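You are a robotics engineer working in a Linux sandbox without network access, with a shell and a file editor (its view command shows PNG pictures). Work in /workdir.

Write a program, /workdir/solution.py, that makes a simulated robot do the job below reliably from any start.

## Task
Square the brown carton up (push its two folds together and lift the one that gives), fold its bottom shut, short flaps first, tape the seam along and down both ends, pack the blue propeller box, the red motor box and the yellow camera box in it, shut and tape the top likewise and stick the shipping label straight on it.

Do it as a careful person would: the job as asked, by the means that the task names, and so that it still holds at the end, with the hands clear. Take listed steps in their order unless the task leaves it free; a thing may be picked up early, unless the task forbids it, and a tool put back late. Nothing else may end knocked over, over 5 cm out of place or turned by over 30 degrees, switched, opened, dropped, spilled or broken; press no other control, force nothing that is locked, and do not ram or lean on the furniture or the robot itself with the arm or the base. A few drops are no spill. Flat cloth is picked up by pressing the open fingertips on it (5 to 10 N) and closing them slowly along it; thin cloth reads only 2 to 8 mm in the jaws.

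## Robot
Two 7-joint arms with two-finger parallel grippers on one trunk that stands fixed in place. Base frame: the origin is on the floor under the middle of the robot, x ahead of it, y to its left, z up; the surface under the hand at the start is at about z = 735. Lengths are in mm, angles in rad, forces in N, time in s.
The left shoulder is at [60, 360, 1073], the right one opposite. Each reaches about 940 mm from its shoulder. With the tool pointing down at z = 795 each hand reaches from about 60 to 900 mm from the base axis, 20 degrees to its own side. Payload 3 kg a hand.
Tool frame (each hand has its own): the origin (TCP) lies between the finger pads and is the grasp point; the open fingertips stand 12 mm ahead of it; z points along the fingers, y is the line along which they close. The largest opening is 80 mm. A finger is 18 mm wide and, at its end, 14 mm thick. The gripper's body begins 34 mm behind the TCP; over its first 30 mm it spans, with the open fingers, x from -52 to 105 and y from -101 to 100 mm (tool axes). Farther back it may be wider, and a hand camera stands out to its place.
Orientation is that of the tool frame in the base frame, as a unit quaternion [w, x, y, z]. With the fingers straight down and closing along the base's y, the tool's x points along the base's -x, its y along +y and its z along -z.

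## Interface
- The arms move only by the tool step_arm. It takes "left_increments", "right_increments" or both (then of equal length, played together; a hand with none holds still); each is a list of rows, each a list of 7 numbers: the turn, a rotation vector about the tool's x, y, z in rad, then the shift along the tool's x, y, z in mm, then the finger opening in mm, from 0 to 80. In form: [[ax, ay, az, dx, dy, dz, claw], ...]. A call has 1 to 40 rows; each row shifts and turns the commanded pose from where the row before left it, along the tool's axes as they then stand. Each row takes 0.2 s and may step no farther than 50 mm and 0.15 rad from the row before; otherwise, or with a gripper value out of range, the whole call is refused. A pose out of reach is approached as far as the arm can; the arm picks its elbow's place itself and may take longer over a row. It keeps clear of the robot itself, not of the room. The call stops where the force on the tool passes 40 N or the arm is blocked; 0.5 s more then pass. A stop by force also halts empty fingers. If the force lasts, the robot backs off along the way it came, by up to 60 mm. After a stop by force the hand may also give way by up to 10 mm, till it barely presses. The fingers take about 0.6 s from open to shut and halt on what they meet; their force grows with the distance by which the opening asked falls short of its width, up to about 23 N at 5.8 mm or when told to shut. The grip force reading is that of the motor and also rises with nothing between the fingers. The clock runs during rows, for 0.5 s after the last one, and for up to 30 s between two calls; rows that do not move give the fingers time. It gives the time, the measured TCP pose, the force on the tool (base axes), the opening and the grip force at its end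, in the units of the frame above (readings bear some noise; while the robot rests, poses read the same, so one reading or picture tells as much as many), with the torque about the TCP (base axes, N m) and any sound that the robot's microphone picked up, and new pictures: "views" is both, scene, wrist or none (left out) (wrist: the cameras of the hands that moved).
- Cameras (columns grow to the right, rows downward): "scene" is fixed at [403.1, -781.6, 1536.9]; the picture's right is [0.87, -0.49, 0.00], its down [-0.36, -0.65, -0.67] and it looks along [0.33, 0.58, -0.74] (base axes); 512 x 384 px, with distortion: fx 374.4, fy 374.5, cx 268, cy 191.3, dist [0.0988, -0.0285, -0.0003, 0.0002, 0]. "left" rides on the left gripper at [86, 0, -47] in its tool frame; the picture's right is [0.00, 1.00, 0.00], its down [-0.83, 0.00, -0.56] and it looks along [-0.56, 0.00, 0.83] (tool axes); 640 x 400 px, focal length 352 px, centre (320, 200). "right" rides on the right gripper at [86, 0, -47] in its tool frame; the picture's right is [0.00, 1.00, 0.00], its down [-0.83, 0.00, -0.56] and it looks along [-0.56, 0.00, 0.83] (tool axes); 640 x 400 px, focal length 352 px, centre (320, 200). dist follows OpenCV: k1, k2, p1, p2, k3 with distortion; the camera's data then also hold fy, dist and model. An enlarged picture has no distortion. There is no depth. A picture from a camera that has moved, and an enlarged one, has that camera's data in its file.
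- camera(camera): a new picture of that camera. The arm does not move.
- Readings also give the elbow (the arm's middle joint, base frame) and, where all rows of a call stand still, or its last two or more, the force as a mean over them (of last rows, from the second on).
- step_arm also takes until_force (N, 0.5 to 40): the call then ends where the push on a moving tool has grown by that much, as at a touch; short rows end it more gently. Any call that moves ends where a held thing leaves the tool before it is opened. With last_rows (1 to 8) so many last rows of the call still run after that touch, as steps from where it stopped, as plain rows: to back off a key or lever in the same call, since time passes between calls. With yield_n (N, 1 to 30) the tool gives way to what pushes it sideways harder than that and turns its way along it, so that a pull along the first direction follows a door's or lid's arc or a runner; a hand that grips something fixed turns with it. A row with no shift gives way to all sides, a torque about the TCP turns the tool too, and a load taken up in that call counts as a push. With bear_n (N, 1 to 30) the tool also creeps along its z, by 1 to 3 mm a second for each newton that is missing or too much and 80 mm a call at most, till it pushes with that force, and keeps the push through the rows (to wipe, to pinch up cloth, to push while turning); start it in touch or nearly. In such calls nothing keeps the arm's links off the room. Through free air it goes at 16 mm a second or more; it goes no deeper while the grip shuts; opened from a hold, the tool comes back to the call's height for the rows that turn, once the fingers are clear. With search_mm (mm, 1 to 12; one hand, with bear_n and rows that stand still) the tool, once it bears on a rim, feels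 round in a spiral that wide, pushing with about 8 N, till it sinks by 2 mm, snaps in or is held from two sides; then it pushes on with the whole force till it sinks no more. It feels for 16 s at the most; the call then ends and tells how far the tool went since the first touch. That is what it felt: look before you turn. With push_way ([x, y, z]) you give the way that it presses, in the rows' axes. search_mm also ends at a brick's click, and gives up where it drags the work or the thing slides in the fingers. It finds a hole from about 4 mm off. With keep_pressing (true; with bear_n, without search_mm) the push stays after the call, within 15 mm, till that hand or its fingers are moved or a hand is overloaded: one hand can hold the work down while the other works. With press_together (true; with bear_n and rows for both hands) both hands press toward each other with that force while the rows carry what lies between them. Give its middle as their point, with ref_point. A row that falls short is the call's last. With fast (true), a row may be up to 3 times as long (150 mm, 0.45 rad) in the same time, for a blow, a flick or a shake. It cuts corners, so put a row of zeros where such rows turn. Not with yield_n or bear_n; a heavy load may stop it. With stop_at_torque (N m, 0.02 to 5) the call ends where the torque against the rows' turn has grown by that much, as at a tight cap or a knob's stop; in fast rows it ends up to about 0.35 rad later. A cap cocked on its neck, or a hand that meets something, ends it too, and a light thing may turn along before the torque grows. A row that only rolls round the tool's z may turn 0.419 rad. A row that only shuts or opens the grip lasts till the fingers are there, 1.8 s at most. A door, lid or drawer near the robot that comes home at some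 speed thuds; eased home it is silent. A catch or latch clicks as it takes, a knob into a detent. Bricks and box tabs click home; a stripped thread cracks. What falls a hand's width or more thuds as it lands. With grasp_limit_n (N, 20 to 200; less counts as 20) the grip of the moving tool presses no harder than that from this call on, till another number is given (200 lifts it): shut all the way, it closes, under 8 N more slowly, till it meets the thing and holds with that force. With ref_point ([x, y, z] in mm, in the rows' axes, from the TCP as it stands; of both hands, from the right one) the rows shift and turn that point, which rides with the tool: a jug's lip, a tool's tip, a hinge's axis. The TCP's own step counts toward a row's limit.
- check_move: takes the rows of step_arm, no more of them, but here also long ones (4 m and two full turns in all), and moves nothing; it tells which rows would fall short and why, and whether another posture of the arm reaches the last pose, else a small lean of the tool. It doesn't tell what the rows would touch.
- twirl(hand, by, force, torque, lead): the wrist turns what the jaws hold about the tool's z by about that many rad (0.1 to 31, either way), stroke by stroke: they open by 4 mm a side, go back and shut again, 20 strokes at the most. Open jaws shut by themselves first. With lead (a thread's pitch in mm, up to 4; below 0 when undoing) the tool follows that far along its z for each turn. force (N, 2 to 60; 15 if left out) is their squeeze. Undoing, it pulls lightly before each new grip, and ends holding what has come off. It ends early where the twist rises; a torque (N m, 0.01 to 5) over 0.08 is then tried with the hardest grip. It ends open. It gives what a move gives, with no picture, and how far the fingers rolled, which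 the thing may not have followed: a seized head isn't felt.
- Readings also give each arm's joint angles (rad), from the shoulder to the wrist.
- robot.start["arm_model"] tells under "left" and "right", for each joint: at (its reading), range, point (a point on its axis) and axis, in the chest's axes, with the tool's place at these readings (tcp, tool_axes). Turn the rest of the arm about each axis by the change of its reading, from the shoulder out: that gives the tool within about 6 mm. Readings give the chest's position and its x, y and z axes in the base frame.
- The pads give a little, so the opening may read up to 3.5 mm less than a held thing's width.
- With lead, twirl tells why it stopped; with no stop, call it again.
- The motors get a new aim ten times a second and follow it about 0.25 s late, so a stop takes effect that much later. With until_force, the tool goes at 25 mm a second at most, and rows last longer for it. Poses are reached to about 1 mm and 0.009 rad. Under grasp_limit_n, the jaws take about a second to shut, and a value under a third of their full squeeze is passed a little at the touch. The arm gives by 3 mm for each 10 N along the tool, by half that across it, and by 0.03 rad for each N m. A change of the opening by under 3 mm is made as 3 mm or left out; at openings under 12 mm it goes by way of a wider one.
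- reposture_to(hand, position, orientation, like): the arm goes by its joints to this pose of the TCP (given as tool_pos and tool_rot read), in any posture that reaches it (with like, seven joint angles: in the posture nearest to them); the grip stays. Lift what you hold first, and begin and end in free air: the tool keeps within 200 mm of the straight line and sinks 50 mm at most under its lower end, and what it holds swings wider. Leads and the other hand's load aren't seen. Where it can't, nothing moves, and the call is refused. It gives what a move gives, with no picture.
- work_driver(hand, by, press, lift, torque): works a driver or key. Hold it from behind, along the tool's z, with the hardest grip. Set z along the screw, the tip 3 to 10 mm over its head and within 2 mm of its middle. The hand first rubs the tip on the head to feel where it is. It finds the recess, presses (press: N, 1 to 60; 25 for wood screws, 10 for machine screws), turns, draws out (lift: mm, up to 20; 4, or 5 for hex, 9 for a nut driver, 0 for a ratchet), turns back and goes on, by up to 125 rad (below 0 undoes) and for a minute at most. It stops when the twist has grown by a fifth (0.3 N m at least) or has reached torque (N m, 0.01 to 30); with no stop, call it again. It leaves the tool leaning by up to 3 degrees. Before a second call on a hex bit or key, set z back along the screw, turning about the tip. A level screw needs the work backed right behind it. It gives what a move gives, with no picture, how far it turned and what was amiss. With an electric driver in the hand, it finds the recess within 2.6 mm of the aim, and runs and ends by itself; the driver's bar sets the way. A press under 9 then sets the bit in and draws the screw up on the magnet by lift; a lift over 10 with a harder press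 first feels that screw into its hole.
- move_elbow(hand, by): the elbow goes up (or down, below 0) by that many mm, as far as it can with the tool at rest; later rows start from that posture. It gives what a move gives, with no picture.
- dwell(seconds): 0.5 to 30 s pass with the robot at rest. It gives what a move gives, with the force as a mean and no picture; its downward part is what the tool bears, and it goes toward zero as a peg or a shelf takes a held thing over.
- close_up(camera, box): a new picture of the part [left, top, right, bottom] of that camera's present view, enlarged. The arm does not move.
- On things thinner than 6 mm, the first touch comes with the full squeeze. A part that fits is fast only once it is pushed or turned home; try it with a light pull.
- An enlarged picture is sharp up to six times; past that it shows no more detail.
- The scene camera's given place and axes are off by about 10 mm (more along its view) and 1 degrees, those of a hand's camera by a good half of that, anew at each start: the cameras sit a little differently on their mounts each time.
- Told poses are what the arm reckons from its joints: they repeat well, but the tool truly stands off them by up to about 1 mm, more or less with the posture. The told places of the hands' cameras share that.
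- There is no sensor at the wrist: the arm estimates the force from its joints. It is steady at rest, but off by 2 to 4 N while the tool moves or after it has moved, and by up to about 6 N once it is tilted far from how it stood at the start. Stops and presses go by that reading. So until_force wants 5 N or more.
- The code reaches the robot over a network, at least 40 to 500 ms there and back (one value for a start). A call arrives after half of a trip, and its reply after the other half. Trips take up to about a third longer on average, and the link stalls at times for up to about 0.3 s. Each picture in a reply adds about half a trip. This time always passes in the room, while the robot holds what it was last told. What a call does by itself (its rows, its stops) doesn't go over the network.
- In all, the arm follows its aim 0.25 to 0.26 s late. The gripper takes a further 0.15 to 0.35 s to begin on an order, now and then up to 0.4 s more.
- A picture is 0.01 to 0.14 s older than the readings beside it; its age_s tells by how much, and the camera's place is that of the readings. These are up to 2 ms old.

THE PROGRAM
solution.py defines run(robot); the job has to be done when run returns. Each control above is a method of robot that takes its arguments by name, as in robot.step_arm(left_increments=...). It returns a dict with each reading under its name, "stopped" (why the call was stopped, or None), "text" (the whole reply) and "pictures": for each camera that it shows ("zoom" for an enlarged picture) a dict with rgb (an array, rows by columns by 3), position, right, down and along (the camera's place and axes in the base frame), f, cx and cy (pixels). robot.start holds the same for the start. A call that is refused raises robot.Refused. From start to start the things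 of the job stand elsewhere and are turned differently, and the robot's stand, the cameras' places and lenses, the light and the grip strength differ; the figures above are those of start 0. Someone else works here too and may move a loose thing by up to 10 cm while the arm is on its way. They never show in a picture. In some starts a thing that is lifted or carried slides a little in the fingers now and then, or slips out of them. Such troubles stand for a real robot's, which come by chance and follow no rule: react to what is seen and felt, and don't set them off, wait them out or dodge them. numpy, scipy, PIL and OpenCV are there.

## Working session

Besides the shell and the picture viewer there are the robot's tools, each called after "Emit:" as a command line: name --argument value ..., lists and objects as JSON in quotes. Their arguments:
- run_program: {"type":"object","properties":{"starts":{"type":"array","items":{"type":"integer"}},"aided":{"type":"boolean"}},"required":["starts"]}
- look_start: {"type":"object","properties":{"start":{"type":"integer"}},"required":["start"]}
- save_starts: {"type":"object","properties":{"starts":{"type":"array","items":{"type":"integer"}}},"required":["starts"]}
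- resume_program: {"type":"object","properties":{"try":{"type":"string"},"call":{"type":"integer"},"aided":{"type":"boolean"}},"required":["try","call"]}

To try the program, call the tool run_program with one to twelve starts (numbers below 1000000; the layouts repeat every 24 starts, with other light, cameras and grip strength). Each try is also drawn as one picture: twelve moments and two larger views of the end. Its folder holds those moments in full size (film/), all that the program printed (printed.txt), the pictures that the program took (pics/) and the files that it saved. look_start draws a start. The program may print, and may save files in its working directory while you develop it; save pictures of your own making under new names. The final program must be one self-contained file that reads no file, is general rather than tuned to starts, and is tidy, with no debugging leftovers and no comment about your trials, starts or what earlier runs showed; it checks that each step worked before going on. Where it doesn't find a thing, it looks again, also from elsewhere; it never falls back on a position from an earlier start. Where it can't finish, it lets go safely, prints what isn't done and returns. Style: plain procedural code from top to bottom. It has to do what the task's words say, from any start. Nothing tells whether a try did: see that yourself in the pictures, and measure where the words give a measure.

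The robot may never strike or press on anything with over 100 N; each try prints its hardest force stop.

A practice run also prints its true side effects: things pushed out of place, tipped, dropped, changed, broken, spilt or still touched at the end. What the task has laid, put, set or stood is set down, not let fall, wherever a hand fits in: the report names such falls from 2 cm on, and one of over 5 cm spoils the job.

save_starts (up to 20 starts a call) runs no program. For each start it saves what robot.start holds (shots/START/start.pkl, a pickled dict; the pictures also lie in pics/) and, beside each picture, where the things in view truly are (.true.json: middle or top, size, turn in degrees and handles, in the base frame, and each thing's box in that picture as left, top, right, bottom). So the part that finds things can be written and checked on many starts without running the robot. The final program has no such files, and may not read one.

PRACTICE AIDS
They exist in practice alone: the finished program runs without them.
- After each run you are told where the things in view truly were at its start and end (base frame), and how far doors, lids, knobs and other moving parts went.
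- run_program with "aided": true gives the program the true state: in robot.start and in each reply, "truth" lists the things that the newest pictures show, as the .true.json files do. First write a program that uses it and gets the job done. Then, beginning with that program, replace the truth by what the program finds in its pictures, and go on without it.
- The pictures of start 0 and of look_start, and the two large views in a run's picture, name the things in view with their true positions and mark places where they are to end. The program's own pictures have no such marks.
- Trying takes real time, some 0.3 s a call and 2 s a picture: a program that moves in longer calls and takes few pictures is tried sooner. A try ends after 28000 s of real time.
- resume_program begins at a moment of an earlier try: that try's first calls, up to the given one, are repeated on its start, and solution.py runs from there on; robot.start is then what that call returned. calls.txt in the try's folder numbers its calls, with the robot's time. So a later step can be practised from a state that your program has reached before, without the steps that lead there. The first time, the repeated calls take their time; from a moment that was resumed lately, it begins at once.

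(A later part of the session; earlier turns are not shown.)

Emit:
run_program --starts '[93,94,95,96,97,98,99,100,101,102,103,104]' --aided true

```text
start 93: the program ran to its end; ended at 884 s after 363 calls; force stops 0; side effects: none; picture: runs/122_start93/film.png
truly, at the start (base frame, mm): brown carton middle [655.0, -220.0, 737.0], turned -90.0 degrees; blue propeller box middle [566.0, 212.0, 750.0], turned -164.0 degrees; brown carton inside top [610.0, -220.0, 823.0], turned -90.0 degrees; red motor box middle [514.0, 53.0, 752.0], turned -21.0 degrees; yellow camera box middle [568.0, -56.0, 752.0], turned 165.0 degrees; shipping label middle [755.0, 35.0, 810.0], turned -90.0 degrees; brown carton back bottom flap middle [561.0, -390.0, 747.0], turned to 0.0 degrees (shut 90.0, open 0.0); brown carton front bottom flap middle [561.0, -220.0, 737.0], turned to 0.0 degrees (shut 90.0, open 0.0); brown carton left bottom flap middle [565.0, -185.0, 744.0], turned to 0.0 degrees (shut 90.0, open 0.0); brown carton right bottom flap middle [565.0, -425.0, 740.0], turned to -0.0 degrees (shut 90.0, open 0.0); brown carton back wall middle [655.0, -390.0, 747.0], turned to 178.0 degrees (shut 90.0, open 0.0); brown carton left wall middle [655.0, -185.0, 744.0], turned to 2.0 degrees (shut 90.0, open 0.0); brown carton right wall middle [655.0, -425.0, 740.0], turned to 2.0 degrees (shut 90.0, open 0.0); label feeder middle [781.0, 35.0, 772.0], turned -90.0 degrees; brown carton back top flap middle [749.0, -390.0, 747.0], turned to 0.0 degrees (shut 90.0, open 0.0); brown carton front top flap middle [749.0, -220.0, 737.0], turned to 0.0 degrees (shut 90.0, open 0.0)
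truly, at the end (base frame, mm): brown carton middle [625.0, -240.0, 787.0], turned -158.0 degrees; shipping label middle [574.0, -118.0, 840.0], turned -68.0 degrees; red tape gun middle [670.0, -638.0, 764.0], turned 5.0 degrees; brown carton front top flap middle [609.0, -200.0, 838.0], turned to 90.3 degrees (shut 90.0, open 0.0); brown carton right top flap middle [516.0, -189.0, 832.0], turned to 93.5 degrees (shut 90.0, open 0.0); brown carton right wall middle [476.0, -207.0, 787.0], turned to 87.7 degrees (shut 90.0, open 0.0)
truly, parts that move: brown carton back bottom flap turns from 90 (shut) to 0 (open) degrees: 0 at the start, -2.8 to 90.3 on the way, 90 at the end; brown carton front bottom flap turns from 90 (shut) to 0 (open) degrees: 0 at the start, 0 to 90.3 on the way, 90 at the end; brown carton left bottom flap turns from 90 (shut) to 0 (open) degrees: 0 at the start, 0 to 168.2 on the way, 89.7 at the end; brown carton right bottom flap turns from 90 (shut) to 0 (open) degrees: -0 at the start, -0 to 172 on the way, 89.7 at the end; brown carton back wall turns from 90 (shut) to 0 (open) degrees: 178 at the start, 87.7 to 178 on the way, 92.3 at the end; brown carton left wall turns from 90 (shut) to 0 (open) degrees: 2 at the start, 2 to 92.4 on the way, 87.7 at the end; brown carton right wall turns from 90 (shut) to 0 (open) degrees: 2 at the start, 2 to 92.4 on the way, 87.7 at the end; brown carton back top flap turns from 90 (shut) to 0 (open) degrees: 0 at the start, -95.7 to 90.4 on the way, 90.3 at the end

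start 94: the program ran to its end; ended at 997 s after 399 calls; force stops 1, the hardest at 40 N; side effects: none; picture: runs/122_start94/film.png
truly, at the start (base frame, mm): brown carton middle [705.0, -220.0, 737.0], turned -90.0 degrees; blue propeller box middle [623.0, 155.0, 750.0], turned 154.0 degrees; brown carton inside top [660.0, -220.0, 823.0], turned -90.0 degrees; red motor box middle [572.0, -21.0, 752.0], turned 67.0 degrees; yellow camera box middle [694.0, -42.0, 752.0], turned 152.0 degrees; shipping label middle [805.0, 35.0, 810.0], turned -90.0 degrees; brown carton front bottom flap middle [611.0, -220.0, 737.0], turned to 0.0 degrees (shut 90.0, open 0.0); brown carton left bottom flap middle [615.0, -185.0, 744.0], turned to 0.0 degrees (shut 90.0, open 0.0); brown carton back bottom flap middle [611.0, -390.0, 747.0], turned to 0.0 degrees (shut 90.0, open 0.0); brown carton left wall middle [705.0, -185.0, 744.0], turned to 2.0 degrees (shut 90.0, open 0.0); brown carton back wall middle [705.0, -390.0, 747.0], turned to 178.0 degrees (shut 90.0, open 0.0); brown carton left top flap middle [795.0, -185.0, 744.0], turned to 0.0 degrees (shut 90.0, open 0.0); brown carton front top flap middle [799.0, -220.0, 737.0], turned to 0.0 degrees (shut 90.0, open 0.0); brown carton back top flap middle [799.0, -390.0, 747.0], turned to 0.0 degrees (shut 90.0, open 0.0); label feeder middle [831.0, 35.0, 772.0], turned -90.0 degrees
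truly, at the end (base frame, mm): brown carton middle [662.0, -258.0, 787.0], turned -164.0 degrees; shipping label middle [620.0, -135.0, 840.0], turned -73.0 degrees; red tape gun middle [722.0, -638.0, 764.0], turned 4.0 degrees; brown carton front top flap middle [650.0, -217.0, 838.0], turned to 90.3 degrees (shut 90.0, open 0.0); brown carton right top flap middle [559.0, -196.0, 832.0], turned to 93.1 degrees (shut 90.0, open 0.0); brown carton right wall middle [518.0, -210.0, 787.0], turned to 87.7 degrees (shut 90.0, open 0.0)
truly, parts that move: brown carton front bottom flap turns from 90 (shut) to 0 (open) degrees: 0 at the start, 0 to 90.3 on the way, 90 at the end; brown carton left bottom flap turns from 90 (shut) to 0 (open) degrees: 0 at the start, 0 to 172 on the way, 89.7 at the end; brown carton back bottom flap turns from 90 (shut) to 0 (open) degrees: 0 at the start, -2.8 to 90.3 on the way, 90 at the end; brown carton left wall turns from 90 (shut) to 0 (open) degrees: 2 at the start, 2 to 92.9 on the way, 87.7 at the end; brown carton back wall turns from 90 (shut) to 0 (open) degrees: 178 at the start, 87.1 to 178 on the way, 92.3 at the end; brown carton left top flap turns from 90 (shut) to 0 (open) degrees: 0 at the start, 0 to 166.7 on the way, 93.5 at the end; brown carton front top flap turns from 90 (shut) to 0 (open) degrees: 0 at the start, -97.2 to 90.4 on the way, 90.3 at the end; brown carton back top flap turns from 90 (shut) to 0 (open) degrees: 0 at the start, -97.4 to 90.4 on the way, 90.3 at the end

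start 95: the program ran to its end; ended at 923 s after 363 calls; force stops 0; side effects: none; picture: runs/122_start95/film.png
truly, at the start (base frame, mm): brown carton middle [618.0, -203.0, 737.0], turned -72.0 degrees; blue propeller box middle [586.0, 126.0, 750.0], turned -121.0 degrees; brown carton inside top [576.0, -217.0, 823.0], turned -72.0 degrees; red motor box middle [646.0, 248.0, 752.0], turned -165.0 degrees; yellow camera box middle [632.0, -15.0, 752.0], turned -123.0 degrees; shipping label middle [824.0, 45.0, 810.0], turned -87.0 degrees; brown carton left wall middle [608.0, -170.0, 744.0], turned to 2.0 degrees (shut 90.0, open 0.0); brown carton front bottom flap middle [529.0, -232.0, 737.0], turned to 0.0 degrees (shut 90.0, open 0.0); brown carton left bottom flap middle [522.0, -197.0, 744.0], turned to 0.0 degrees (shut 90.0, open 0.0); brown carton back wall middle [670.0, -365.0, 747.0], turned to 178.0 degrees (shut 90.0, open 0.0); brown carton back bottom flap middle [580.0, -394.0, 747.0], turned to 0.0 degrees (shut 90.0, open 0.0); brown carton front top flap middle [708.0, -175.0, 737.0], turned to 0.0 degrees (shut 90.0, open 0.0); brown carton left top flap middle [693.0, -143.0, 744.0], turned to 0.0 degrees (shut 90.0, open 0.0); brown carton right wall middle [681.0, -399.0, 740.0], turned to 2.0 degrees (shut 90.0, open 0.0); brown carton back top flap middle [759.0, -337.0, 747.0], turned to 0.0 degrees (shut 90.0, open 0.0); brown carton right bottom flap middle [595.0, -426.0, 740.0], turned to -0.0 degrees (shut 90.0, open 0.0)
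truly, at the end (base frame, mm): brown carton middle [658.0, -231.0, 787.0], turned -165.0 degrees; shipping label middle [626.0, -104.0, 840.0], turned -75.0 degrees; red tape gun middle [711.0, -628.0, 764.0], turned -21.0 degrees; brown carton front top flap middle [647.0, -189.0, 838.0], turned to 90.2 degrees (shut 90.0, open 0.0); brown carton right top flap middle [556.0, -168.0, 832.0], turned to 93.4 degrees (shut 90.0, open 0.0)
truly, parts that move: brown carton left wall turns from 90 (shut) to 0 (open) degrees: 2 at the start, 2 to 92.3 on the way, 87.7 at the end; brown carton front bottom flap turns from 90 (shut) to 0 (open) degrees: 0 at the start, 0 to 90.3 on the way, 90 at the end; brown carton left bottom flap turns from 90 (shut) to 0 (open) degrees: 0 at the start, 0 to 172 on the way, 89.7 at the end; brown carton back wall turns from 90 (shut) to 0 (open) degrees: 178 at the start, 87.7 to 178 on the way, 92.3 at the end; brown carton back bottom flap turns from 90 (shut) to 0 (open) degrees: 0 at the start, -2.7 to 90.3 on the way, 90 at the end; brown carton front top flap turns from 90 (shut) to 0 (open) degrees: 0 at the start, -96.8 to 90.4 on the way, 90.2 at the end; brown carton left top flap turns from 90 (shut) to 0 (open) degrees: 0 at the start, 0 to 162.6 on the way, 92.8 at the end; brown carton right wall turns from 90 (shut) to 0 (open) degrees: 2 at the start, 2 to 92.3 on the way, 87.7 at the end

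start 96: the program ran to its end; ended at 949 s after 371 calls; force stops 0; side effects: none; picture: runs/122_start96/film.png
truly, at the start (base frame, mm): brown carton middle [684.0, -241.0, 737.0], turned -96.0 degrees; blue propeller box middle [612.0, -20.0, 750.0], turned -173.0 degrees; brown carton inside top [639.0, -237.0, 823.0], turned -96.0 degrees; red motor box middle [739.0, -19.0, 752.0], turned -115.0 degrees; yellow camera box middle [750.0, 112.0, 752.0], turned -165.0 degrees; shipping label middle [878.0, 0.0, 810.0], turned -126.0 degrees; brown carton front bottom flap middle [590.0, -232.0, 737.0], turned to 0.0 degrees (shut 90.0, open 0.0); brown carton left bottom flap middle [598.0, -197.0, 744.0], turned to 0.0 degrees (shut 90.0, open 0.0); brown carton back bottom flap middle [573.0, -401.0, 747.0], turned to 0.0 degrees (shut 90.0, open 0.0); brown carton right bottom flap middle [574.0, -436.0, 740.0], turned to -0.0 degrees (shut 90.0, open 0.0); brown carton left wall middle [687.0, -206.0, 744.0], turned to 2.0 degrees (shut 90.0, open 0.0); brown carton back wall middle [667.0, -410.0, 747.0], turned to 178.0 degrees (shut 90.0, open 0.0); brown carton right wall middle [663.0, -446.0, 740.0], turned to 2.0 degrees (shut 90.0, open 0.0); brown carton left top flap middle [777.0, -215.0, 744.0], turned to 0.0 degrees (shut 90.0, open 0.0); brown carton front top flap middle [777.0, -251.0, 737.0], turned to 0.0 degrees (shut 90.0, open 0.0); brown carton back top flap middle [760.0, -420.0, 747.0], turned to 0.0 degrees (shut 90.0, open 0.0)
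truly, at the end (base frame, mm): brown carton middle [660.0, -230.0, 787.0], turned -165.0 degrees; shipping label middle [626.0, -103.0, 840.0], turned -75.0 degrees; brown carton front top flap middle [649.0, -189.0, 838.0], turned to 90.2 degrees (shut 90.0, open 0.0); brown carton right top flap middle [558.0, -166.0, 832.0], turned to 93.0 degrees (shut 90.0, open 0.0)
truly, parts that move: brown carton front bottom flap turns from 90 (shut) to 0 (open) degrees: 0 at the start, 0 to 90.3 on the way, 90 at the end; brown carton left bottom flap turns from 90 (shut) to 0 (open) degrees: 0 at the start, 0 to 165.5 on the way, 89.7 at the end; brown carton back bottom flap turns from 90 (shut) to 0 (open) degrees: 0 at the start, -2.8 to 90.3 on the way, 90 at the end; brown carton right bottom flap turns from 90 (shut) to 0 (open) degrees: -0 at the start, -0 to 172 on the way, 89.7 at the end; brown carton left wall turns from 90 (shut) to 0 (open) degrees: 2 at the start, 2 to 93.1 on the way, 87.7 at the end; brown carton back wall turns from 90 (shut) to 0 (open) degrees: 178 at the start, 87 to 178 on the way, 92.3 at the end; brown carton right wall turns from 90 (shut) to 0 (open) degrees: 2 at the start, 2 to 93.1 on the way, 87.7 at the end; brown carton left top flap turns from 90 (shut) to 0 (open) degrees: 0 at the start, 0 to 162 on the way, 92.5 at the end

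start 97: the program ran to its end; ended at 957 s after 381 calls; force stops 0; side effects: none; picture: runs/122_start97/film.png
truly, at the start (base frame, mm): brown carton middle [757.0, -221.0, 737.0], turned -87.0 degrees; blue propeller box middle [660.0, 210.0, 750.0], turned -57.0 degrees; brown carton inside top [712.0, -223.0, 823.0], turned -87.0 degrees; red motor box middle [752.0, 32.0, 752.0], turned -54.0 degrees; yellow camera box middle [621.0, -5.0, 752.0], turned -22.0 degrees; shipping label middle [793.0, 194.0, 810.0], turned -119.0 degrees; label feeder middle [815.0, 181.0, 772.0], turned -119.0 degrees; brown carton front bottom flap middle [663.0, -225.0, 737.0], turned to 0.0 degrees (shut 90.0, open 0.0); brown carton back bottom flap middle [671.0, -395.0, 747.0], turned to 0.0 degrees (shut 90.0, open 0.0); brown carton left bottom flap middle [665.0, -190.0, 744.0], turned to 0.0 degrees (shut 90.0, open 0.0); brown carton right bottom flap middle [676.0, -430.0, 740.0], turned to -0.0 degrees (shut 90.0, open 0.0); brown carton left wall middle [755.0, -186.0, 744.0], turned to 2.0 degrees (shut 90.0, open 0.0); brown carton back wall middle [764.0, -391.0, 747.0], turned to 178.0 degrees (shut 90.0, open 0.0); brown carton right wall middle [766.0, -426.0, 740.0], turned to 2.0 degrees (shut 90.0, open 0.0)
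truly, at the end (base frame, mm): brown carton middle [685.0, -225.0, 787.0], turned -171.0 degrees; shipping label middle [669.0, -95.0, 840.0], turned -81.0 degrees; red tape gun middle [779.0, -614.0, 764.0], turned -9.0 degrees
truly, parts that move: brown carton front bottom flap turns from 90 (shut) to 0 (open) degrees: 0 at the start, 0 to 90.3 on the way, 90 at the end; brown carton back bottom flap turns from 90 (shut) to 0 (open) degrees: 0 at the start, -2.8 to 90.3 on the way, 90 at the end; brown carton left bottom flap turns from 90 (shut) to 0 (open) degrees: 0 at the start, 0 to 172 on the way, 89.7 at the end; brown carton right bottom flap turns from 90 (shut) to 0 (open) degrees: -0 at the start, -0 to 167.2 on the way, 89.7 at the end; brown carton left wall turns from 90 (shut) to 0 (open) degrees: 2 at the start, 2 to 92.5 on the way, 87.7 at the end; brown carton back wall turns from 90 (shut) to 0 (open) degrees: 178 at the start, 87.5 to 178 on the way, 92.3 at the end; brown carton right wall turns from 90 (shut) to 0 (open) degrees: 2 at the start, 2 to 92.5 on the way, 87.7 at the end; brown carton back top flap turns from 90 (shut) to 0 (open) degrees: 0 at the start, -95.5 to 90.3 on the way, 90.3 at the end

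start 98: the program ran to its end; ended at 937 s after 343 calls; force stops 0; side effects: none; picture: runs/122_start98/film.png
truly, at the start (base frame, mm): brown carton middle [644.0, -67.0, 737.0], turned -102.0 degrees; blue propeller box middle [605.0, 216.0, 750.0], turned -162.0 degrees; brown carton inside top [600.0, -58.0, 823.0], turned -102.0 degrees; red motor box middle [745.0, 240.0, 752.0], turned 98.0 degrees; yellow camera box middle [720.0, 127.0, 752.0], turned -100.0 degrees; shipping label middle [827.0, 158.0, 810.0], turned -86.0 degrees; brown carton back bottom flap middle [516.0, -213.0, 747.0], turned to 0.0 degrees (shut 90.0, open 0.0); brown carton front bottom flap middle [552.0, -47.0, 737.0], turned to 0.0 degrees (shut 90.0, open 0.0); brown carton left bottom flap middle [564.0, -14.0, 744.0], turned to 0.0 degrees (shut 90.0, open 0.0); brown carton back wall middle [607.0, -233.0, 747.0], turned to 178.0 degrees (shut 90.0, open 0.0); brown carton right bottom flap middle [512.0, -248.0, 740.0], turned to -0.0 degrees (shut 90.0, open 0.0); brown carton left wall middle [651.0, -33.0, 744.0], turned to 2.0 degrees (shut 90.0, open 0.0); brown carton right wall middle [600.0, -268.0, 740.0], turned to 2.0 degrees (shut 90.0, open 0.0); brown carton back top flap middle [699.0, -254.0, 747.0], turned to 0.0 degrees (shut 90.0, open 0.0); brown carton front top flap middle [735.0, -88.0, 737.0], turned to 0.0 degrees (shut 90.0, open 0.0); brown carton left top flap middle [739.0, -52.0, 744.0], turned to 0.0 degrees (shut 90.0, open 0.0)
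truly, at the end (base frame, mm): brown carton middle [636.0, -209.0, 787.0], turned -156.0 degrees; shipping label middle [587.0, -87.0, 840.0], turned -66.0 degrees; red tape gun middle [698.0, -520.0, 764.0], turned 10.0 degrees; brown carton right top flap middle [525.0, -161.0, 832.0], turned to 93.0 degrees (shut 90.0, open 0.0); brown carton front top flap middle [619.0, -169.0, 838.0], turned to 90.2 degrees (shut 90.0, open 0.0)
truly, parts that move: brown carton back bottom flap turns from 90 (shut) to 0 (open) degrees: 0 at the start, -2.8 to 90.3 on the way, 90 at the end; brown carton front bottom flap turns from 90 (shut) to 0 (open) degrees: 0 at the start, 0 to 90.3 on the way, 90 at the end; brown carton left bottom flap turns from 90 (shut) to 0 (open) degrees: 0 at the start, 0 to 166.5 on the way, 89.7 at the end; brown carton back wall turns from 90 (shut) to 0 (open) degrees: 178 at the start, 87.8 to 178 on the way, 92.3 at the end; brown carton right bottom flap turns from 90 (shut) to 0 (open) degrees: -0 at the start, -0 to 172 on the way, 89.7 at the end; brown carton left wall turns from 90 (shut) to 0 (open) degrees: 2 at the start, 2 to 92.2 on the way, 87.7 at the end; brown carton right wall turns from 90 (shut) to 0 (open) degrees: 2 at the start, 2 to 92.2 on the way, 87.7 at the end; brown carton back top flap turns from 90 (shut) to 0 (open) degrees: 0 at the start, -96.2 to 90.4 on the way, 90.3 at the end

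start 99: the program ran to its end; ended at 917 s after 372 calls; force stops 0; side effects: none; picture: runs/122_start99/film.png
truly, at the start (base frame, mm): brown carton middle [714.0, -214.0, 737.0], turned -76.0 degrees; blue propeller box middle [715.0, 295.0, 750.0], turned -14.0 degrees; brown carton inside top [671.0, -225.0, 823.0], turned -76.0 degrees; red motor box middle [731.0, 94.0, 752.0], turned -92.0 degrees; yellow camera box middle [832.0, 205.0, 752.0], turned 123.0 degrees; shipping label middle [905.0, 75.0, 810.0], turned -80.0 degrees; brown carton left bottom flap middle [618.0, -203.0, 744.0], turned to 0.0 degrees (shut 90.0, open 0.0); brown carton front bottom flap middle [623.0, -238.0, 737.0], turned to 0.0 degrees (shut 90.0, open 0.0); brown carton left wall middle [705.0, -180.0, 744.0], turned to 2.0 degrees (shut 90.0, open 0.0); brown carton back bottom flap middle [666.0, -402.0, 747.0], turned to 0.0 degrees (shut 90.0, open 0.0); brown carton left top flap middle [793.0, -158.0, 744.0], turned to 0.0 degrees (shut 90.0, open 0.0); brown carton front top flap middle [805.0, -191.0, 737.0], turned to 0.0 degrees (shut 90.0, open 0.0); brown carton back wall middle [757.0, -379.0, 747.0], turned to 178.0 degrees (shut 90.0, open 0.0)
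truly, at the end (base frame, mm): brown carton middle [685.0, -200.0, 787.0], turned 173.0 degrees; shipping label middle [698.0, -67.0, 840.0], turned -96.0 degrees
truly, parts that move: brown carton left bottom flap turns from 90 (shut) to 0 (open) degrees: 0 at the start, 0 to 172 on the way, 89.7 at the end; brown carton front bottom flap turns from 90 (shut) to 0 (open) degrees: 0 at the start, 0 to 90.3 on the way, 90 at the end; brown carton left wall turns from 90 (shut) to 0 (open) degrees: 2 at the start, 2 to 92.4 on the way, 87.7 at the end; brown carton back bottom flap turns from 90 (shut) to 0 (open) degrees: 0 at the start, -2.7 to 90.3 on the way, 90 at the end; brown carton left top flap turns from 90 (shut) to 0 (open) degrees: 0 at the start, 0 to 162.3 on the way, 92.9 at the end; brown carton front top flap turns from 90 (shut) to 0 (open) degrees: 0 at the start, -96 to 90.4 on the way, 90.3 at the end; brown carton back wall turns from 90 (shut) to 0 (open) degrees: 178 at the start, 87.6 to 178 on the way, 92.3 at the end; brown carton right bottom flap turns from 90 (shut) to 0 (open) degrees: -0 at the start, -0 to 167 on the way, 89.7 at the end

start 100: the program ran to its end; ended at 887 s after 347 calls; force stops 0; side effects: none; picture: runs/122_start100/film.png
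truly, at the start (base frame, mm): brown carton middle [668.0, -87.0, 737.0], turned -97.0 degrees; blue propeller box middle [633.0, 307.0, 750.0], turned -3.0 degrees; brown carton inside top [623.0, -81.0, 823.0], turned -97.0 degrees; red motor box middle [739.0, 189.0, 752.0], turned 23.0 degrees; yellow camera box middle [583.0, 119.0, 752.0], turned 40.0 degrees; shipping label middle [889.0, 118.0, 810.0], turned -64.0 degrees; brown carton back bottom flap middle [554.0, -244.0, 747.0], turned to 0.0 degrees (shut 90.0, open 0.0); brown carton right bottom flap middle [553.0, -279.0, 740.0], turned to -0.0 degrees (shut 90.0, open 0.0); brown carton back wall middle [647.0, -255.0, 747.0], turned to 178.0 degrees (shut 90.0, open 0.0); brown carton front bottom flap middle [575.0, -75.0, 737.0], turned to 0.0 degrees (shut 90.0, open 0.0); brown carton right wall middle [642.0, -290.0, 740.0], turned to 2.0 degrees (shut 90.0, open 0.0); brown carton left bottom flap middle [583.0, -41.0, 744.0], turned to 0.0 degrees (shut 90.0, open 0.0); brown carton left wall middle [672.0, -52.0, 744.0], turned to 2.0 degrees (shut 90.0, open 0.0); brown carton back top flap middle [740.0, -267.0, 747.0], turned to 0.0 degrees (shut 90.0, open 0.0); brown carton right top flap middle [732.0, -301.0, 740.0], turned to -0.0 degrees (shut 90.0, open 0.0); brown carton front top flap middle [761.0, -98.0, 737.0], turned to 0.0 degrees (shut 90.0, open 0.0)
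truly, at the end (base frame, mm): brown carton middle [665.0, -220.0, 787.0], turned -165.0 degrees; shipping label middle [889.0, 118.0, 810.0], turned -64.0 degrees; brown carton front top flap middle [654.0, -179.0, 838.0], turned to 90.3 degrees (shut 90.0, open 0.0); brown carton right top flap middle [563.0, -156.0, 832.0], turned to 92.4 degrees (shut 90.0, open 0.0); red tape gun middle [802.0, -517.0, 764.0], turned -4.0 degrees
truly, parts that move: brown carton back bottom flap turns from 90 (shut) to 0 (open) degrees: 0 at the start, -2.8 to 90.3 on the way, 90 at the end; brown carton right bottom flap turns from 90 (shut) to 0 (open) degrees: -0 at the start, -0 to 170.1 on the way, 89.8 at the end; brown carton back wall turns from 90 (shut) to 0 (open) degrees: 178 at the start, 87.1 to 178 on the way, 92.3 at the end; brown carton front bottom flap turns from 90 (shut) to 0 (open) degrees: 0 at the start, 0 to 90.3 on the way, 90 at the end; brown carton right wall turns from 90 (shut) to 0 (open) degrees: 2 at the start, 2 to 92.9 on the way, 87.7 at the end; brown carton left bottom flap turns from 90 (shut) to 0 (open) degrees: 0 at the start, 0 to 171.9 on the way, 89.8 at the end; brown carton left wall turns from 90 (shut) to 0 (open) degrees: 2 at the start, 2 to 92.9 on the way, 87.7 at the end; brown carton back top flap turns from 90 (shut) to 0 (open) degrees: 0 at the start, -95.6 to 90.4 on the way, 90.3 at the end

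start 101: the program ran to its end; ended at 381 s after 155 calls; force stops 0; side effects: none; picture: runs/122_start101/film.png
truly, at the start (base frame, mm): brown carton middle [770.0, -228.0, 737.0], turned -95.0 degrees; blue propeller box middle [734.0, 2.0, 750.0], turned -73.0 degrees; brown carton inside top [725.0, -224.0, 823.0], turned -95.0 degrees; red motor box middle [630.0, 151.0, 752.0], turned -101.0 degrees; yellow camera box middle [588.0, 17.0, 752.0], turned 58.0 degrees; shipping label middle [846.0, 39.0, 810.0], turned -103.0 degrees; brown carton back bottom flap middle [660.0, -388.0, 747.0], turned to 0.0 degrees (shut 90.0, open 0.0); brown carton front bottom flap middle [676.0, -219.0, 737.0], turned to 0.0 degrees (shut 90.0, open 0.0); brown carton left bottom flap middle [684.0, -185.0, 744.0], turned to 0.0 degrees (shut 90.0, open 0.0); brown carton right bottom flap middle [661.0, -424.0, 740.0], turned to -0.0 degrees (shut 90.0, open 0.0); brown carton back wall middle [754.0, -397.0, 747.0], turned to 178.0 degrees (shut 90.0, open 0.0); brown carton left wall middle [773.0, -193.0, 744.0], turned to 2.0 degrees (shut 90.0, open 0.0); label feeder middle [871.0, 33.0, 772.0], turned -103.0 degrees; brown carton right wall middle [751.0, -432.0, 740.0], turned to 2.0 degrees (shut 90.0, open 0.0); brown carton back top flap middle [847.0, -406.0, 747.0], turned to 0.0 degrees (shut 90.0, open 0.0); brown carton front top flap middle [863.0, -237.0, 737.0], turned to 0.0 degrees (shut 90.0, open 0.0)
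truly, at the end (base frame, mm): brown carton middle [651.0, -233.0, 871.0], turned 16.0 degrees; blue propeller box middle [740.0, 267.0, 750.0], turned 0.0 degrees; brown carton inside top [627.0, -149.0, 916.0], turned 16.0 degrees; red motor box middle [630.0, 151.0, 752.0], turned -101.0 degrees; yellow camera box middle [590.0, 285.0, 752.0], turned 90.0 degrees; shipping label middle [846.0, 39.0, 810.0], turned -103.0 degrees; brown carton front bottom flap middle [641.0, -200.0, 948.0], turned to 53.4 degrees (shut 90.0, open 0.0); brown carton left bottom flap middle [555.0, -171.0, 918.0], turned to 90.0 degrees (shut 90.0, open 0.0); brown carton left wall middle [513.0, -182.0, 871.0], turned to 87.7 degrees (shut 90.0, open 0.0); brown carton front top flap middle [650.0, -232.0, 778.0], turned to 1.2 degrees (shut 90.0, open 0.0)
truly, parts that move: brown carton back bottom flap turns from 90 (shut) to 0 (open) degrees: 0 at the start, -2.7 to 90.3 on the way, 53.4 at the end; brown carton front bottom flap turns from 90 (shut) to 0 (open) degrees: 0 at the start, 0 to 90.3 on the way, 53.4 at the end; brown carton left bottom flap turns from 90 (shut) to 0 (open) degrees: 0 at the start, 0 to 169.8 on the way, 90 at the end; brown carton right bottom flap turns from 90 (shut) to 0 (open) degrees: -0 at the start, -0 to 171.4 on the way, 90 at the end; brown carton back wall turns from 90 (shut) to 0 (open) degrees: 178 at the start, 88.4 to 178 on the way, 92.3 at the end; brown carton left wall turns from 90 (shut) to 0 (open) degrees: 2 at the start, 2 to 91.6 on the way, 87.7 at the end; brown carton right wall turns from 90 (shut) to 0 (open) degrees: 2 at the start, 2 to 91.6 on the way, 87.7 at the end; brown carton back top flap turns from 90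 (shut) to 0 (open) degrees: 0 at the start, -0.1 to 0.7 on the way, 0.4 at the end

start 102: the program ran to its end; ended at 921 s after 385 calls; force stops 0; side effects: none; picture: runs/122_start102/film.png
truly, at the start (base frame, mm): brown carton middle [662.0, -179.0, 737.0], turned -77.0 degrees; blue propeller box middle [734.0, 244.0, 750.0], turned 18.0 degrees; brown carton inside top [619.0, -189.0, 823.0], turned -77.0 degrees; red motor box middle [624.0, 128.0, 752.0], turned 19.0 degrees; yellow camera box middle [570.0, 34.0, 752.0], turned 71.0 degrees; shipping label middle [797.0, 54.0, 810.0], turned -66.0 degrees; brown carton left bottom flap middle [567.0, -165.0, 744.0], turned to 0.0 degrees (shut 90.0, open 0.0); brown carton front bottom flap middle [571.0, -200.0, 737.0], turned to 0.0 degrees (shut 90.0, open 0.0); label feeder middle [821.0, 65.0, 772.0], turned -66.0 degrees; brown carton back bottom flap middle [609.0, -365.0, 747.0], turned to 0.0 degrees (shut 90.0, open 0.0); brown carton left wall middle [654.0, -145.0, 744.0], turned to 2.0 degrees (shut 90.0, open 0.0); brown carton right bottom flap middle [620.0, -399.0, 740.0], turned to -0.0 degrees (shut 90.0, open 0.0); brown carton back wall middle [700.0, -344.0, 747.0], turned to 178.0 degrees (shut 90.0, open 0.0); brown carton left top flap middle [742.0, -125.0, 744.0], turned to 0.0 degrees (shut 90.0, open 0.0); brown carton front top flap middle [754.0, -158.0, 737.0], turned to 0.0 degrees (shut 90.0, open 0.0)
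truly, at the end (base frame, mm): brown carton middle [661.0, -266.0, 787.0], turned -168.0 degrees; shipping label middle [634.0, -139.0, 840.0], turned -78.0 degrees; red tape gun middle [706.0, -563.0, 764.0], turned 7.0 degrees; brown carton front top flap middle [652.0, -223.0, 838.0], turned to 90.3 degrees (shut 90.0, open 0.0); brown carton right top flap middle [562.0, -196.0, 832.0], turned to 93.0 degrees (shut 90.0, open 0.0); brown carton right wall middle [521.0, -206.0, 787.0], turned to 87.7 degrees (shut 90.0, open 0.0)
truly, parts that move: brown carton left bottom flap turns from 90 (shut) to 0 (open) degrees: 0 at the start, 0 to 171.9 on the way, 89.7 at the end; brown carton front bottom flap turns from 90 (shut) to 0 (open) degrees: 0 at the start, 0 to 90.3 on the way, 90 at the end; brown carton back bottom flap turns from 90 (shut) to 0 (open) degrees: 0 at the start, -2.8 to 90.3 on the way, 90 at the end; brown carton left wall turns from 90 (shut) to 0 (open) degrees: 2 at the start, 2 to 92.4 on the way, 87.7 at the end; brown carton right bottom flap turns from 90 (shut) to 0 (open) degrees: -0 at the start, -0 to 168.5 on the way, 89.7 at the end; brown carton back wall turns from 90 (shut) to 0 (open) degrees: 178 at the start, 87.6 to 178 on the way, 92.3 at the end; brown carton left top flap turns from 90 (shut) to 0 (open) degrees: 0 at the start, 0 to 165.2 on the way, 92.6 at the end; brown carton front top flap turns from 90 (shut) to 0 (open) degrees: 0 at the start, -95.5 to 90.4 on the way, 90.3 at the end

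start 103: the program ran to its end; ended at 1025 s after 371 calls; force stops 0; side effects: none; picture: runs/122_start103/film.png
truly, at the start (base frame, mm): brown carton middle [761.0, -243.0, 737.0], turned -94.0 degrees; blue propeller box middle [628.0, 91.0, 750.0], turned 17.0 degrees; brown carton inside top [716.0, -239.0, 823.0], turned -94.0 degrees; red motor box middle [591.0, -53.0, 752.0], turned -67.0 degrees; yellow camera box middle [647.0, 246.0, 752.0], turned -56.0 degrees; shipping label middle [820.0, 94.0, 810.0], turned -98.0 degrees; label feeder middle [846.0, 90.0, 772.0], turned -98.0 degrees; brown carton front bottom flap middle [667.0, -235.0, 737.0], turned to 0.0 degrees (shut 90.0, open 0.0); brown carton back bottom flap middle [654.0, -405.0, 747.0], turned to 0.0 degrees (shut 90.0, open 0.0); brown carton left bottom flap middle [674.0, -201.0, 744.0], turned to 0.0 degrees (shut 90.0, open 0.0); brown carton right bottom flap middle [655.0, -440.0, 740.0], turned to -0.0 degrees (shut 90.0, open 0.0); brown carton left wall middle [763.0, -208.0, 744.0], turned to 2.0 degrees (shut 90.0, open 0.0); brown carton back wall middle [748.0, -412.0, 747.0], turned to 178.0 degrees (shut 90.0, open 0.0)
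truly, at the end (base frame, mm): brown carton middle [665.0, -230.0, 787.0], turned -165.0 degrees; shipping label middle [626.0, -104.0, 840.0], turned -75.0 degrees; red tape gun middle [705.0, -642.0, 764.0], turned -12.0 degrees; brown carton front top flap middle [653.0, -188.0, 838.0], turned to 90.3 degrees (shut 90.0, open 0.0); brown carton right top flap middle [562.0, -166.0, 832.0], turned to 93.4 degrees (shut 90.0, open 0.0)
truly, parts that move: brown carton front bottom flap turns from 90 (shut) to 0 (open) degrees: 0 at the start, 0 to 90.3 on the way, 90 at the end; brown carton back bottom flap turns from 90 (shut) to 0 (open) degrees: 0 at the start, -2.9 to 90.3 on the way, 90 at the end; brown carton left bottom flap turns from 90 (shut) to 0 (open) degrees: 0 at the start, 0 to 170.2 on the way, 89.8 at the end; brown carton right bottom flap turns from 90 (shut) to 0 (open) degrees: -0 at the start, -0 to 170.4 on the way, 89.8 at the end; brown carton left wall turns from 90 (shut) to 0 (open) degrees: 2 at the start, 2 to 93.1 on the way, 87.7 at the end; brown carton back wall turns from 90 (shut) to 0 (open) degrees: 178 at the start, 86.9 to 178 on the way, 92.3 at the end; brown carton right wall turns from 90 (shut) to 0 (open) degrees: 2 at the start, 2 to 93.1 on the way, 87.7 at the end; brown carton back top flap turns from 90 (shut) to 0 (open) degrees: 0 at the start, -95.3 to 90.4 on the way, 90.3 at the end

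start 104: the program ran to its end; ended at 842 s after 336 calls; force stops 0; side effects: none; picture: runs/122_start104/film.png
truly, at the start (base frame, mm): brown carton middle [705.0, -70.0, 737.0], turned -90.0 degrees; blue propeller box middle [747.0, 333.0, 750.0], turned 92.0 degrees; brown carton inside top [660.0, -70.0, 823.0], turned -90.0 degrees; red motor box middle [651.0, 280.0, 752.0], turned -178.0 degrees; yellow camera box middle [554.0, 326.0, 752.0], turned -17.0 degrees; shipping label middle [805.0, 185.0, 810.0], turned -90.0 degrees; brown carton back bottom flap middle [611.0, -240.0, 747.0], turned to 0.0 degrees (shut 90.0, open 0.0); brown carton back wall middle [705.0, -240.0, 747.0], turned to 178.0 degrees (shut 90.0, open 0.0); brown carton front bottom flap middle [611.0, -70.0, 737.0], turned to 0.0 degrees (shut 90.0, open 0.0); brown carton left bottom flap middle [615.0, -35.0, 744.0], turned to 0.0 degrees (shut 90.0, open 0.0); brown carton back top flap middle [799.0, -240.0, 747.0], turned to 0.0 degrees (shut 90.0, open 0.0); brown carton left wall middle [705.0, -35.0, 744.0], turned to 2.0 degrees (shut 90.0, open 0.0); brown carton front top flap middle [799.0, -70.0, 737.0], turned to 0.0 degrees (shut 90.0, open 0.0); brown carton left top flap middle [795.0, -35.0, 744.0], turned to 0.0 degrees (shut 90.0, open 0.0); red tape gun middle [719.0, -488.0, 764.0], turned 5.0 degrees
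truly, at the end (base frame, mm): brown carton middle [664.0, -217.0, 787.0], turned -164.0 degrees; shipping label middle [623.0, -93.0, 840.0], turned -75.0 degrees; red tape gun middle [720.0, -489.0, 764.0], turned 5.0 degrees; brown carton front top flap middle [652.0, -175.0, 838.0], turned to 90.2 degrees (shut 90.0, open 0.0); brown carton right top flap middle [561.0, -154.0, 832.0], turned to 92.7 degrees (shut 90.0, open 0.0)
truly, parts that move: brown carton back bottom flap turns from 90 (shut) to 0 (open) degrees: 0 at the start, -2.8 to 90.3 on the way, 90 at the end; brown carton back wall turns from 90 (shut) to 0 (open) degrees: 178 at the start, 86.4 to 178 on the way, 92.3 at the end; brown carton front bottom flap turns from 90 (shut) to 0 (open) degrees: 0 at the start, 0 to 90.3 on the way, 90 at the end; brown carton left bottom flap turns from 90 (shut) to 0 (open) degrees: 0 at the start, 0 to 170.4 on the way, 89.8 at the end; brown carton back top flap turns from 90 (shut) to 0 (open) degrees: 0 at the start, -95.9 to 90.4 on the way, 90.3 at the end; brown carton left wall turns from 90 (shut) to 0 (open) degrees: 2 at the start, 2 to 93.6 on the way, 87.7 at the end; brown carton front top flap turns from 90 (shut) to 0 (open) degrees: 0 at the start, -96.8 to 90.4 on the way, 90.2 at the end; brown carton left top flap turns from 90 (shut) to 0 (open) degrees: 0 at the start, 0 to 164.6 on the way, 92.3 at the end
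```

```bash
cd /workdir; grep -B16 -A12 FAIL runs/122_start100/log.txt | cut -c1-260; echo ------; grep -B16 -A12 FAIL runs/122_start101/log.txt | cut -c1-260; echo -----; grep -n stopped runs/122_start94/log.txt | cut -c1-260
```

```text
   look q0.76 n1 (638,-138,15) err (-1,-1,0)
#322 r(792,-97,898) e(1,0,0) F(-1,-1,-3) g80  
#324 r(505,-174,923) e(1,0,0) F(0,-2,-1) g80  
   tape_seen [True, True, True] standing (634,-140,16)
#326 r(638,-517,999) e(0,0,0) F(0,-1,-2) g80  
    T (665,-220,787,-165,90) ftF=90
   carton est [ 638.2 -137.9   15. ] true front ([665.0, -220.0, 787.0], -165.0) back [613.0, -54.0, 787.0]
== tape_top call 328 t=857
#329 r(520,-520,1091) e(0,0,1) F(1,-2,-1) g80  
#330 l(755,117,1022) e(0,0,-1) F(0,-1,0) g80  
#332 l(779,195,1022) e(0,1,-1) F(0,-2,0) g80  
#334 l(844,245,1022) e(1,1,0) F(0,0,-1) g80  
#336 l(686,117,1093) e(0,0,0) F(0,-2,0) g80  
#338 l(723,235,1092) e(0,0,-1) F(-2,-1,-2) g80  
#340 l(821,310,1092) e(1,1,-1) F(0,-1,0) g80  
#341 l(820,309,1093) e(0,0,0) F(0,-1,-1) g80  
FAIL Trouble('the label was not found') [('stick_label', 1708), ('look_for_label', 1610), ('seek', 689)]
    q [-0.38  0.76  0.66  1.07 -0.21  1.31 -1.07] [-0.22 -0.2  -0.1   2.24 -0.02  1.1  -0.32]
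   snap s01
    T
letting go
#344 l(820,309,1093) e(0,0,0) F(0,-1,-1) g80 r(521,-520,1091) e(0,0,0) F(2,-3,-3) g80  
#345 l(813,326,1160) e(0,0,-1) F(-1,-1,0) g80 r(521,-520,1161) e(0,0,0) F(1,-4,-5) g80  
#346 l(420,301,1091) e(0,1,1) F(0,-2,0) g80 r(520,-520,1090) e(0,0,0) F(-1,-2,-3) g80  
#347 l(421,300,1091) e(1,0,1) F(0,-1,-1) g80  
------
#125 l(419,299,1097) e(-1,-1,7) F(-3,-1,-2) g80 r(678,-325,1166) e(0,0,0) F(0,0,1) g80  
#126 l(420,300,1090) e(0,0,0) F(-3,-1,-2) g80  
   look q0.59 n1 (628,-148,16) err (-2,1,0)
#129 r(780,-105,982) e(0,0,0) F(0,0,0) g80  
#131 r(495,-186,1007) e(1,-1,0) F(0,0,2) g80  
   tape_seen [False, False, False] standing (634,-150,16)
#133 r(632,-226,999) e(1,-1,0) F(2,0,0) g80  
#135 r(654,-154,1000) e(0,0,1) F(1,0,0) g80  
#137 r(654,-297,999) e(0,-1,0) F(1,1,2) g80  
#139 r(566,-225,1074) e(0,0,0) F(2,1,0) g80  
#141 r(602,-116,1073) e(1,0,0) F(2,0,1) g80  
#143 r(601,-334,1074) e(1,0,0) F(-1,-1,1) g80  
#145 r(560,-551,1106) e(0,-1,1) F(-1,0,0) g80  
#147 r(635,-480,1106) e(0,0,1) F(-1,0,1) g80  
#149 r(604,-645,1107) e(0,-1,1) F(1,1,0) g80  
#150 r(604,-644,1105) e(0,1,-1) F(0,1,0) g80  
FAIL Trouble('the tape gun was not found') [('tape_bottom', 1752), ('tape', 1431), ('tidy_gun', 1442), ('look_for_gun', 1247), ('seek', 689)]
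    q [ 0.45 -0.6  -0.26  2.58 -0.16  1.16  0.3 ] [ 0.22  0.24 -0.77  1.74  0.18  1.23  0.18]
   snap s01
    T (651,-233,871,16,90)
letting go
#153 l(420,300,1090) e(0,0,0) F(-2,0,0) g80 r(604,-644,1105) e(0,0,0) F(1,1,1) g80  
#154 l(420,300,1160) e(0,0,0) F(-2,1,-2) g80 r(604,-644,1176) e(0,0,1) F(0,-1,1) g80  
#155 l(420,300,1090) e(0,0,0) F(-2,0,0) g80 r(521,-520,1090) e(1,0,0) F(1,0,2) g80  
-----
14:#18 l(624,155,792) e(0,0,0) F(0,-1,1) g29 stopped in row 2 (left hand): the held thing left the tool; the commanded pose is now the measured one 
42:#52 l(686,22,864) e(5,-135,57) F(0,-1,0) g33 stopped in row 9 (left hand): the held thing left the tool; the commanded pose is now the measured one 
51:#63 l(651,165,770) e(0,0,2) F(-1,0,0) g44 stopped in row 5 (left hand): the force on the tool changed by as much as was asked; the commanded pose now lies on the row's line, as far along as the tool got 
194:#208 l(659,-50,916) e(-34,-76,71) F(-1,-2,6) g0 r(591,-197,915) e(33,75,69) F(2,4,5) g0 stopped in row 11 (right hand): the force on the tool passed its limit at 40 N (the readings are from after the stop); the commanded pose is now the measured one 
270:#286 l(522,-74,814) e(0,2,0) F(3,0,2) g15 r(736,-174,812) e(2,-2,-1) F(-3,0,1) g15 stopped in row 2 (right hand): the held thing left the tool; the commanded pose is now the measured one 
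```

```bash
cd /workdir; wc -l src/*.py; cat src/8label.py
```

```text
  273 src/1core.py
  138 src/2see.py
  278 src/3find.py
  271 src/4boxes.py
  190 src/5carton.py
  302 src/6seal.py
  145 src/7pack.py
  134 src/8label.py
   95 src/9run.py
  197 src/dev.py
 2023 total


# ---------------------------------------------------------------- labelling

def label_pinch(opening=56):
    """The left hand, edgewise, at the label's free end, which bends up about a line 38 mm in as the fingers shut."""
    middle, ahead, _ = axes(S.label, 810)
    R = pointing(S.label[2], 40, -90)
    return middle - ahead * 19 - R @ Z * np.interp(opening, (0, 16, 30, 49), (38.5, 38.3, 36.7, 32)), R, opening


def look_for_label():
    S.label = seek('left', 'the label', find_label, around(vec(*S.label[:2], 810), 330, (0, -35, -70), 15))


def make_way_for_label():
    """Slide the carton aside if it stands where the hand has to be to take the label."""
    p, R, opening = label_pinch()
    hand = np.vstack([p - axes(S.label)[1] * back + hand_points(opening) @ R.T for back in (0, 18, 36)])

    def room(place):
        points = outline(place, (250, 180))
        return min(gap(hand, [(place, 125, 90, TOP)]), gap(points, [feeder(), (S.gun, 155, 65, 793)]))

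    for attempt in range(4):
        look_at_carton(TOP - 20, shut_edges(TOP))
        if gap(hand, [(S.carton, 125, 90, TOP)]) > 12:
            return
        ranges = np.arange(S.edge + 95, 700, 10), np.arange(-330, -60, 10), np.arange(-8, 25, 8)
        places = np.stack(np.meshgrid(*ranges), -1).reshape(-1, 3)
        goal = max(places, key=lambda place: min(room(place), 30) - np.linalg.norm(place - S.carton) / 20)
        rest('left')
        drag(goal, vec(0, 0, TOP + 3), 90)
        S.carton = goal
    raise Trouble('the carton could not be moved away from the label')


def bend_wrist(least):
    """Turn the left hand about its sixth joint alone, if that joint reads less than this many rad."""
    for attempt in range(3):
        (p, R), (bend, roll) = S.aim['left'], np.degrees(S.now['left_joint angles'][5:])
        if bend > np.degrees(least) - 8:
            return
        axis, pivot = R @ rot(Z, roll) @ Y, p + R @ rot(Z, roll) @ vec(88, 0, -207)
        turns = [rot(axis, angle) for angle in np.linspace(0, np.degrees(least) - bend, 6)[1:]]
        go('left', *[(pivot + Q @ (p - pivot), Q @ R) for Q in turns], step=25)


def take_label():
    """Pinch the label's free end and peel the label off its feeder."""
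    pinch, ahead = label_pinch(), axes(S.label)[1]
    reposture(shifted(pinch, Z * 190 - ahead * 100), POSTURES['edgewise'])
    go('left', shifted(pinch, Z * 60 - ahead * 36), shifted(pinch, -ahead * 36), step=20)
    go('left', pinch, step=8)
    with suppress(Blocked):
        go('left', *[label_pinch(opening) for opening in (50, 44, 38, 30, 23, 16, 16, 16, 0, 0, 0)])
    go('left', shifted(label_pinch(0), Z * 98 - ahead * 39), step=6)
    go('left', shifted(S.aim['left'], Z * 35), step=20)
    bend_wrist(.45)


def lay_label():
    """Trail the label onto the left long flap, pin its far end with a right finger and draw the left fingers out."""
    middle, ahead, left = axes(S.carton, TOP)

    def trailing(x, z, pitch, opening=0):
        return middle + left * 45 + ahead * x + Z * z, pointing(S.carton[2], pitch, -90), opening

    pin = middle + ahead * 92 + left * 30 + Z * 21, pointing(S.carton[2] + 90, 50, -10), 80
    aside = shifted(pin, Z * 25 - left * 70)
    reposture(trailing(-15, 180, 40), POSTURES['edgewise'])
    travel(over=TOP + 80, right=aside)
    go('left', trailing(-15, 95, 40), step=20)
    go('left', trailing(-17, 75, 42), trailing(-27, 55, 47), trailing(-36, 40, 52), trailing(-41, 32, 55), step=6)
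    go('right', shifted(pin, Z * 15), step=20)
    go('right', shifted(pin, -Z * 7), step=5)
    grip('left', 24)
    go('left', trailing(-85, 32, 55, 24), step=5)
    move(left=[trailing(-95, 70, 60, 24), trailing(-40, 130, 90, 43)],
         right=[shifted(pin, Z * 20), shifted(aside, Z * 40)], step=20)


def label_on_carton():
    """The place of the label on the carton, or None if it is not there."""
    travel(over=TOP + 130, left=REST['left'], right=viewpoint(vec(*S.carton[:2], TOP - 20), 400, S.carton[2] + 90, 15))
    look_at_carton(TOP - 20, shut_edges(TOP), here=True)
    middle, _, left = axes(S.carton)
    picture = photograph('right')
    guess = vec(*(middle + left * 45)[:2], S.carton[2])
    place, share = fit(picture, shades(picture), rectangle(-57, 57, -38, 38, TOP), guess, 65, 25)
    return place if share > .6 else None


def press_label(place):
    """Press the label down at its ends and in its middle with the right hand's fingertips."""
    middle, ahead, _ = axes(place, TOP)

    def pressing(x, z):
        return middle + ahead * x + Z * z, rot(Z, place[2] + 90) @ DOWN, 43

    travel(over=TOP + 70, right=pressing(16, 24))
    for x in (16, -16):
        go('right', pressing(x, 24), pressing(x, 14), step=10)
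        with suppress(Blocked):
            go('right', pressing(x, 7), pressing(x, 7), step=2)
        go('right', pressing(x, 24), step=10)


def stick_label():
    rest('right')
    look_for_label()
    offered = S.label
    for attempt in range(3):
        forward = vec(*axes(offered)[1][:2], 0)
        slid = (S.label - offered) @ forward
        if slid > 24:
            raise Trouble('the label has no free end any more')
        S.label = S.label - forward * max(slid - 15, 0)     # the lower finger has to pass the feeder's lip
        make_way_for_label()
        rest('right')
        try:
            take_label()
            lay_label()
        except Slipped:
            grip('left', 40)
        place = label_on_carton()
        if place is not None:
            press_label(place)
            place = label_on_carton()
            if place is None or abs(wrap(place[2] - S.carton[2])) > 6:
                raise Trouble('the label does not sit straight')
            return
        look_for_label()
    raise Trouble('the label did not come onto the carton')
```

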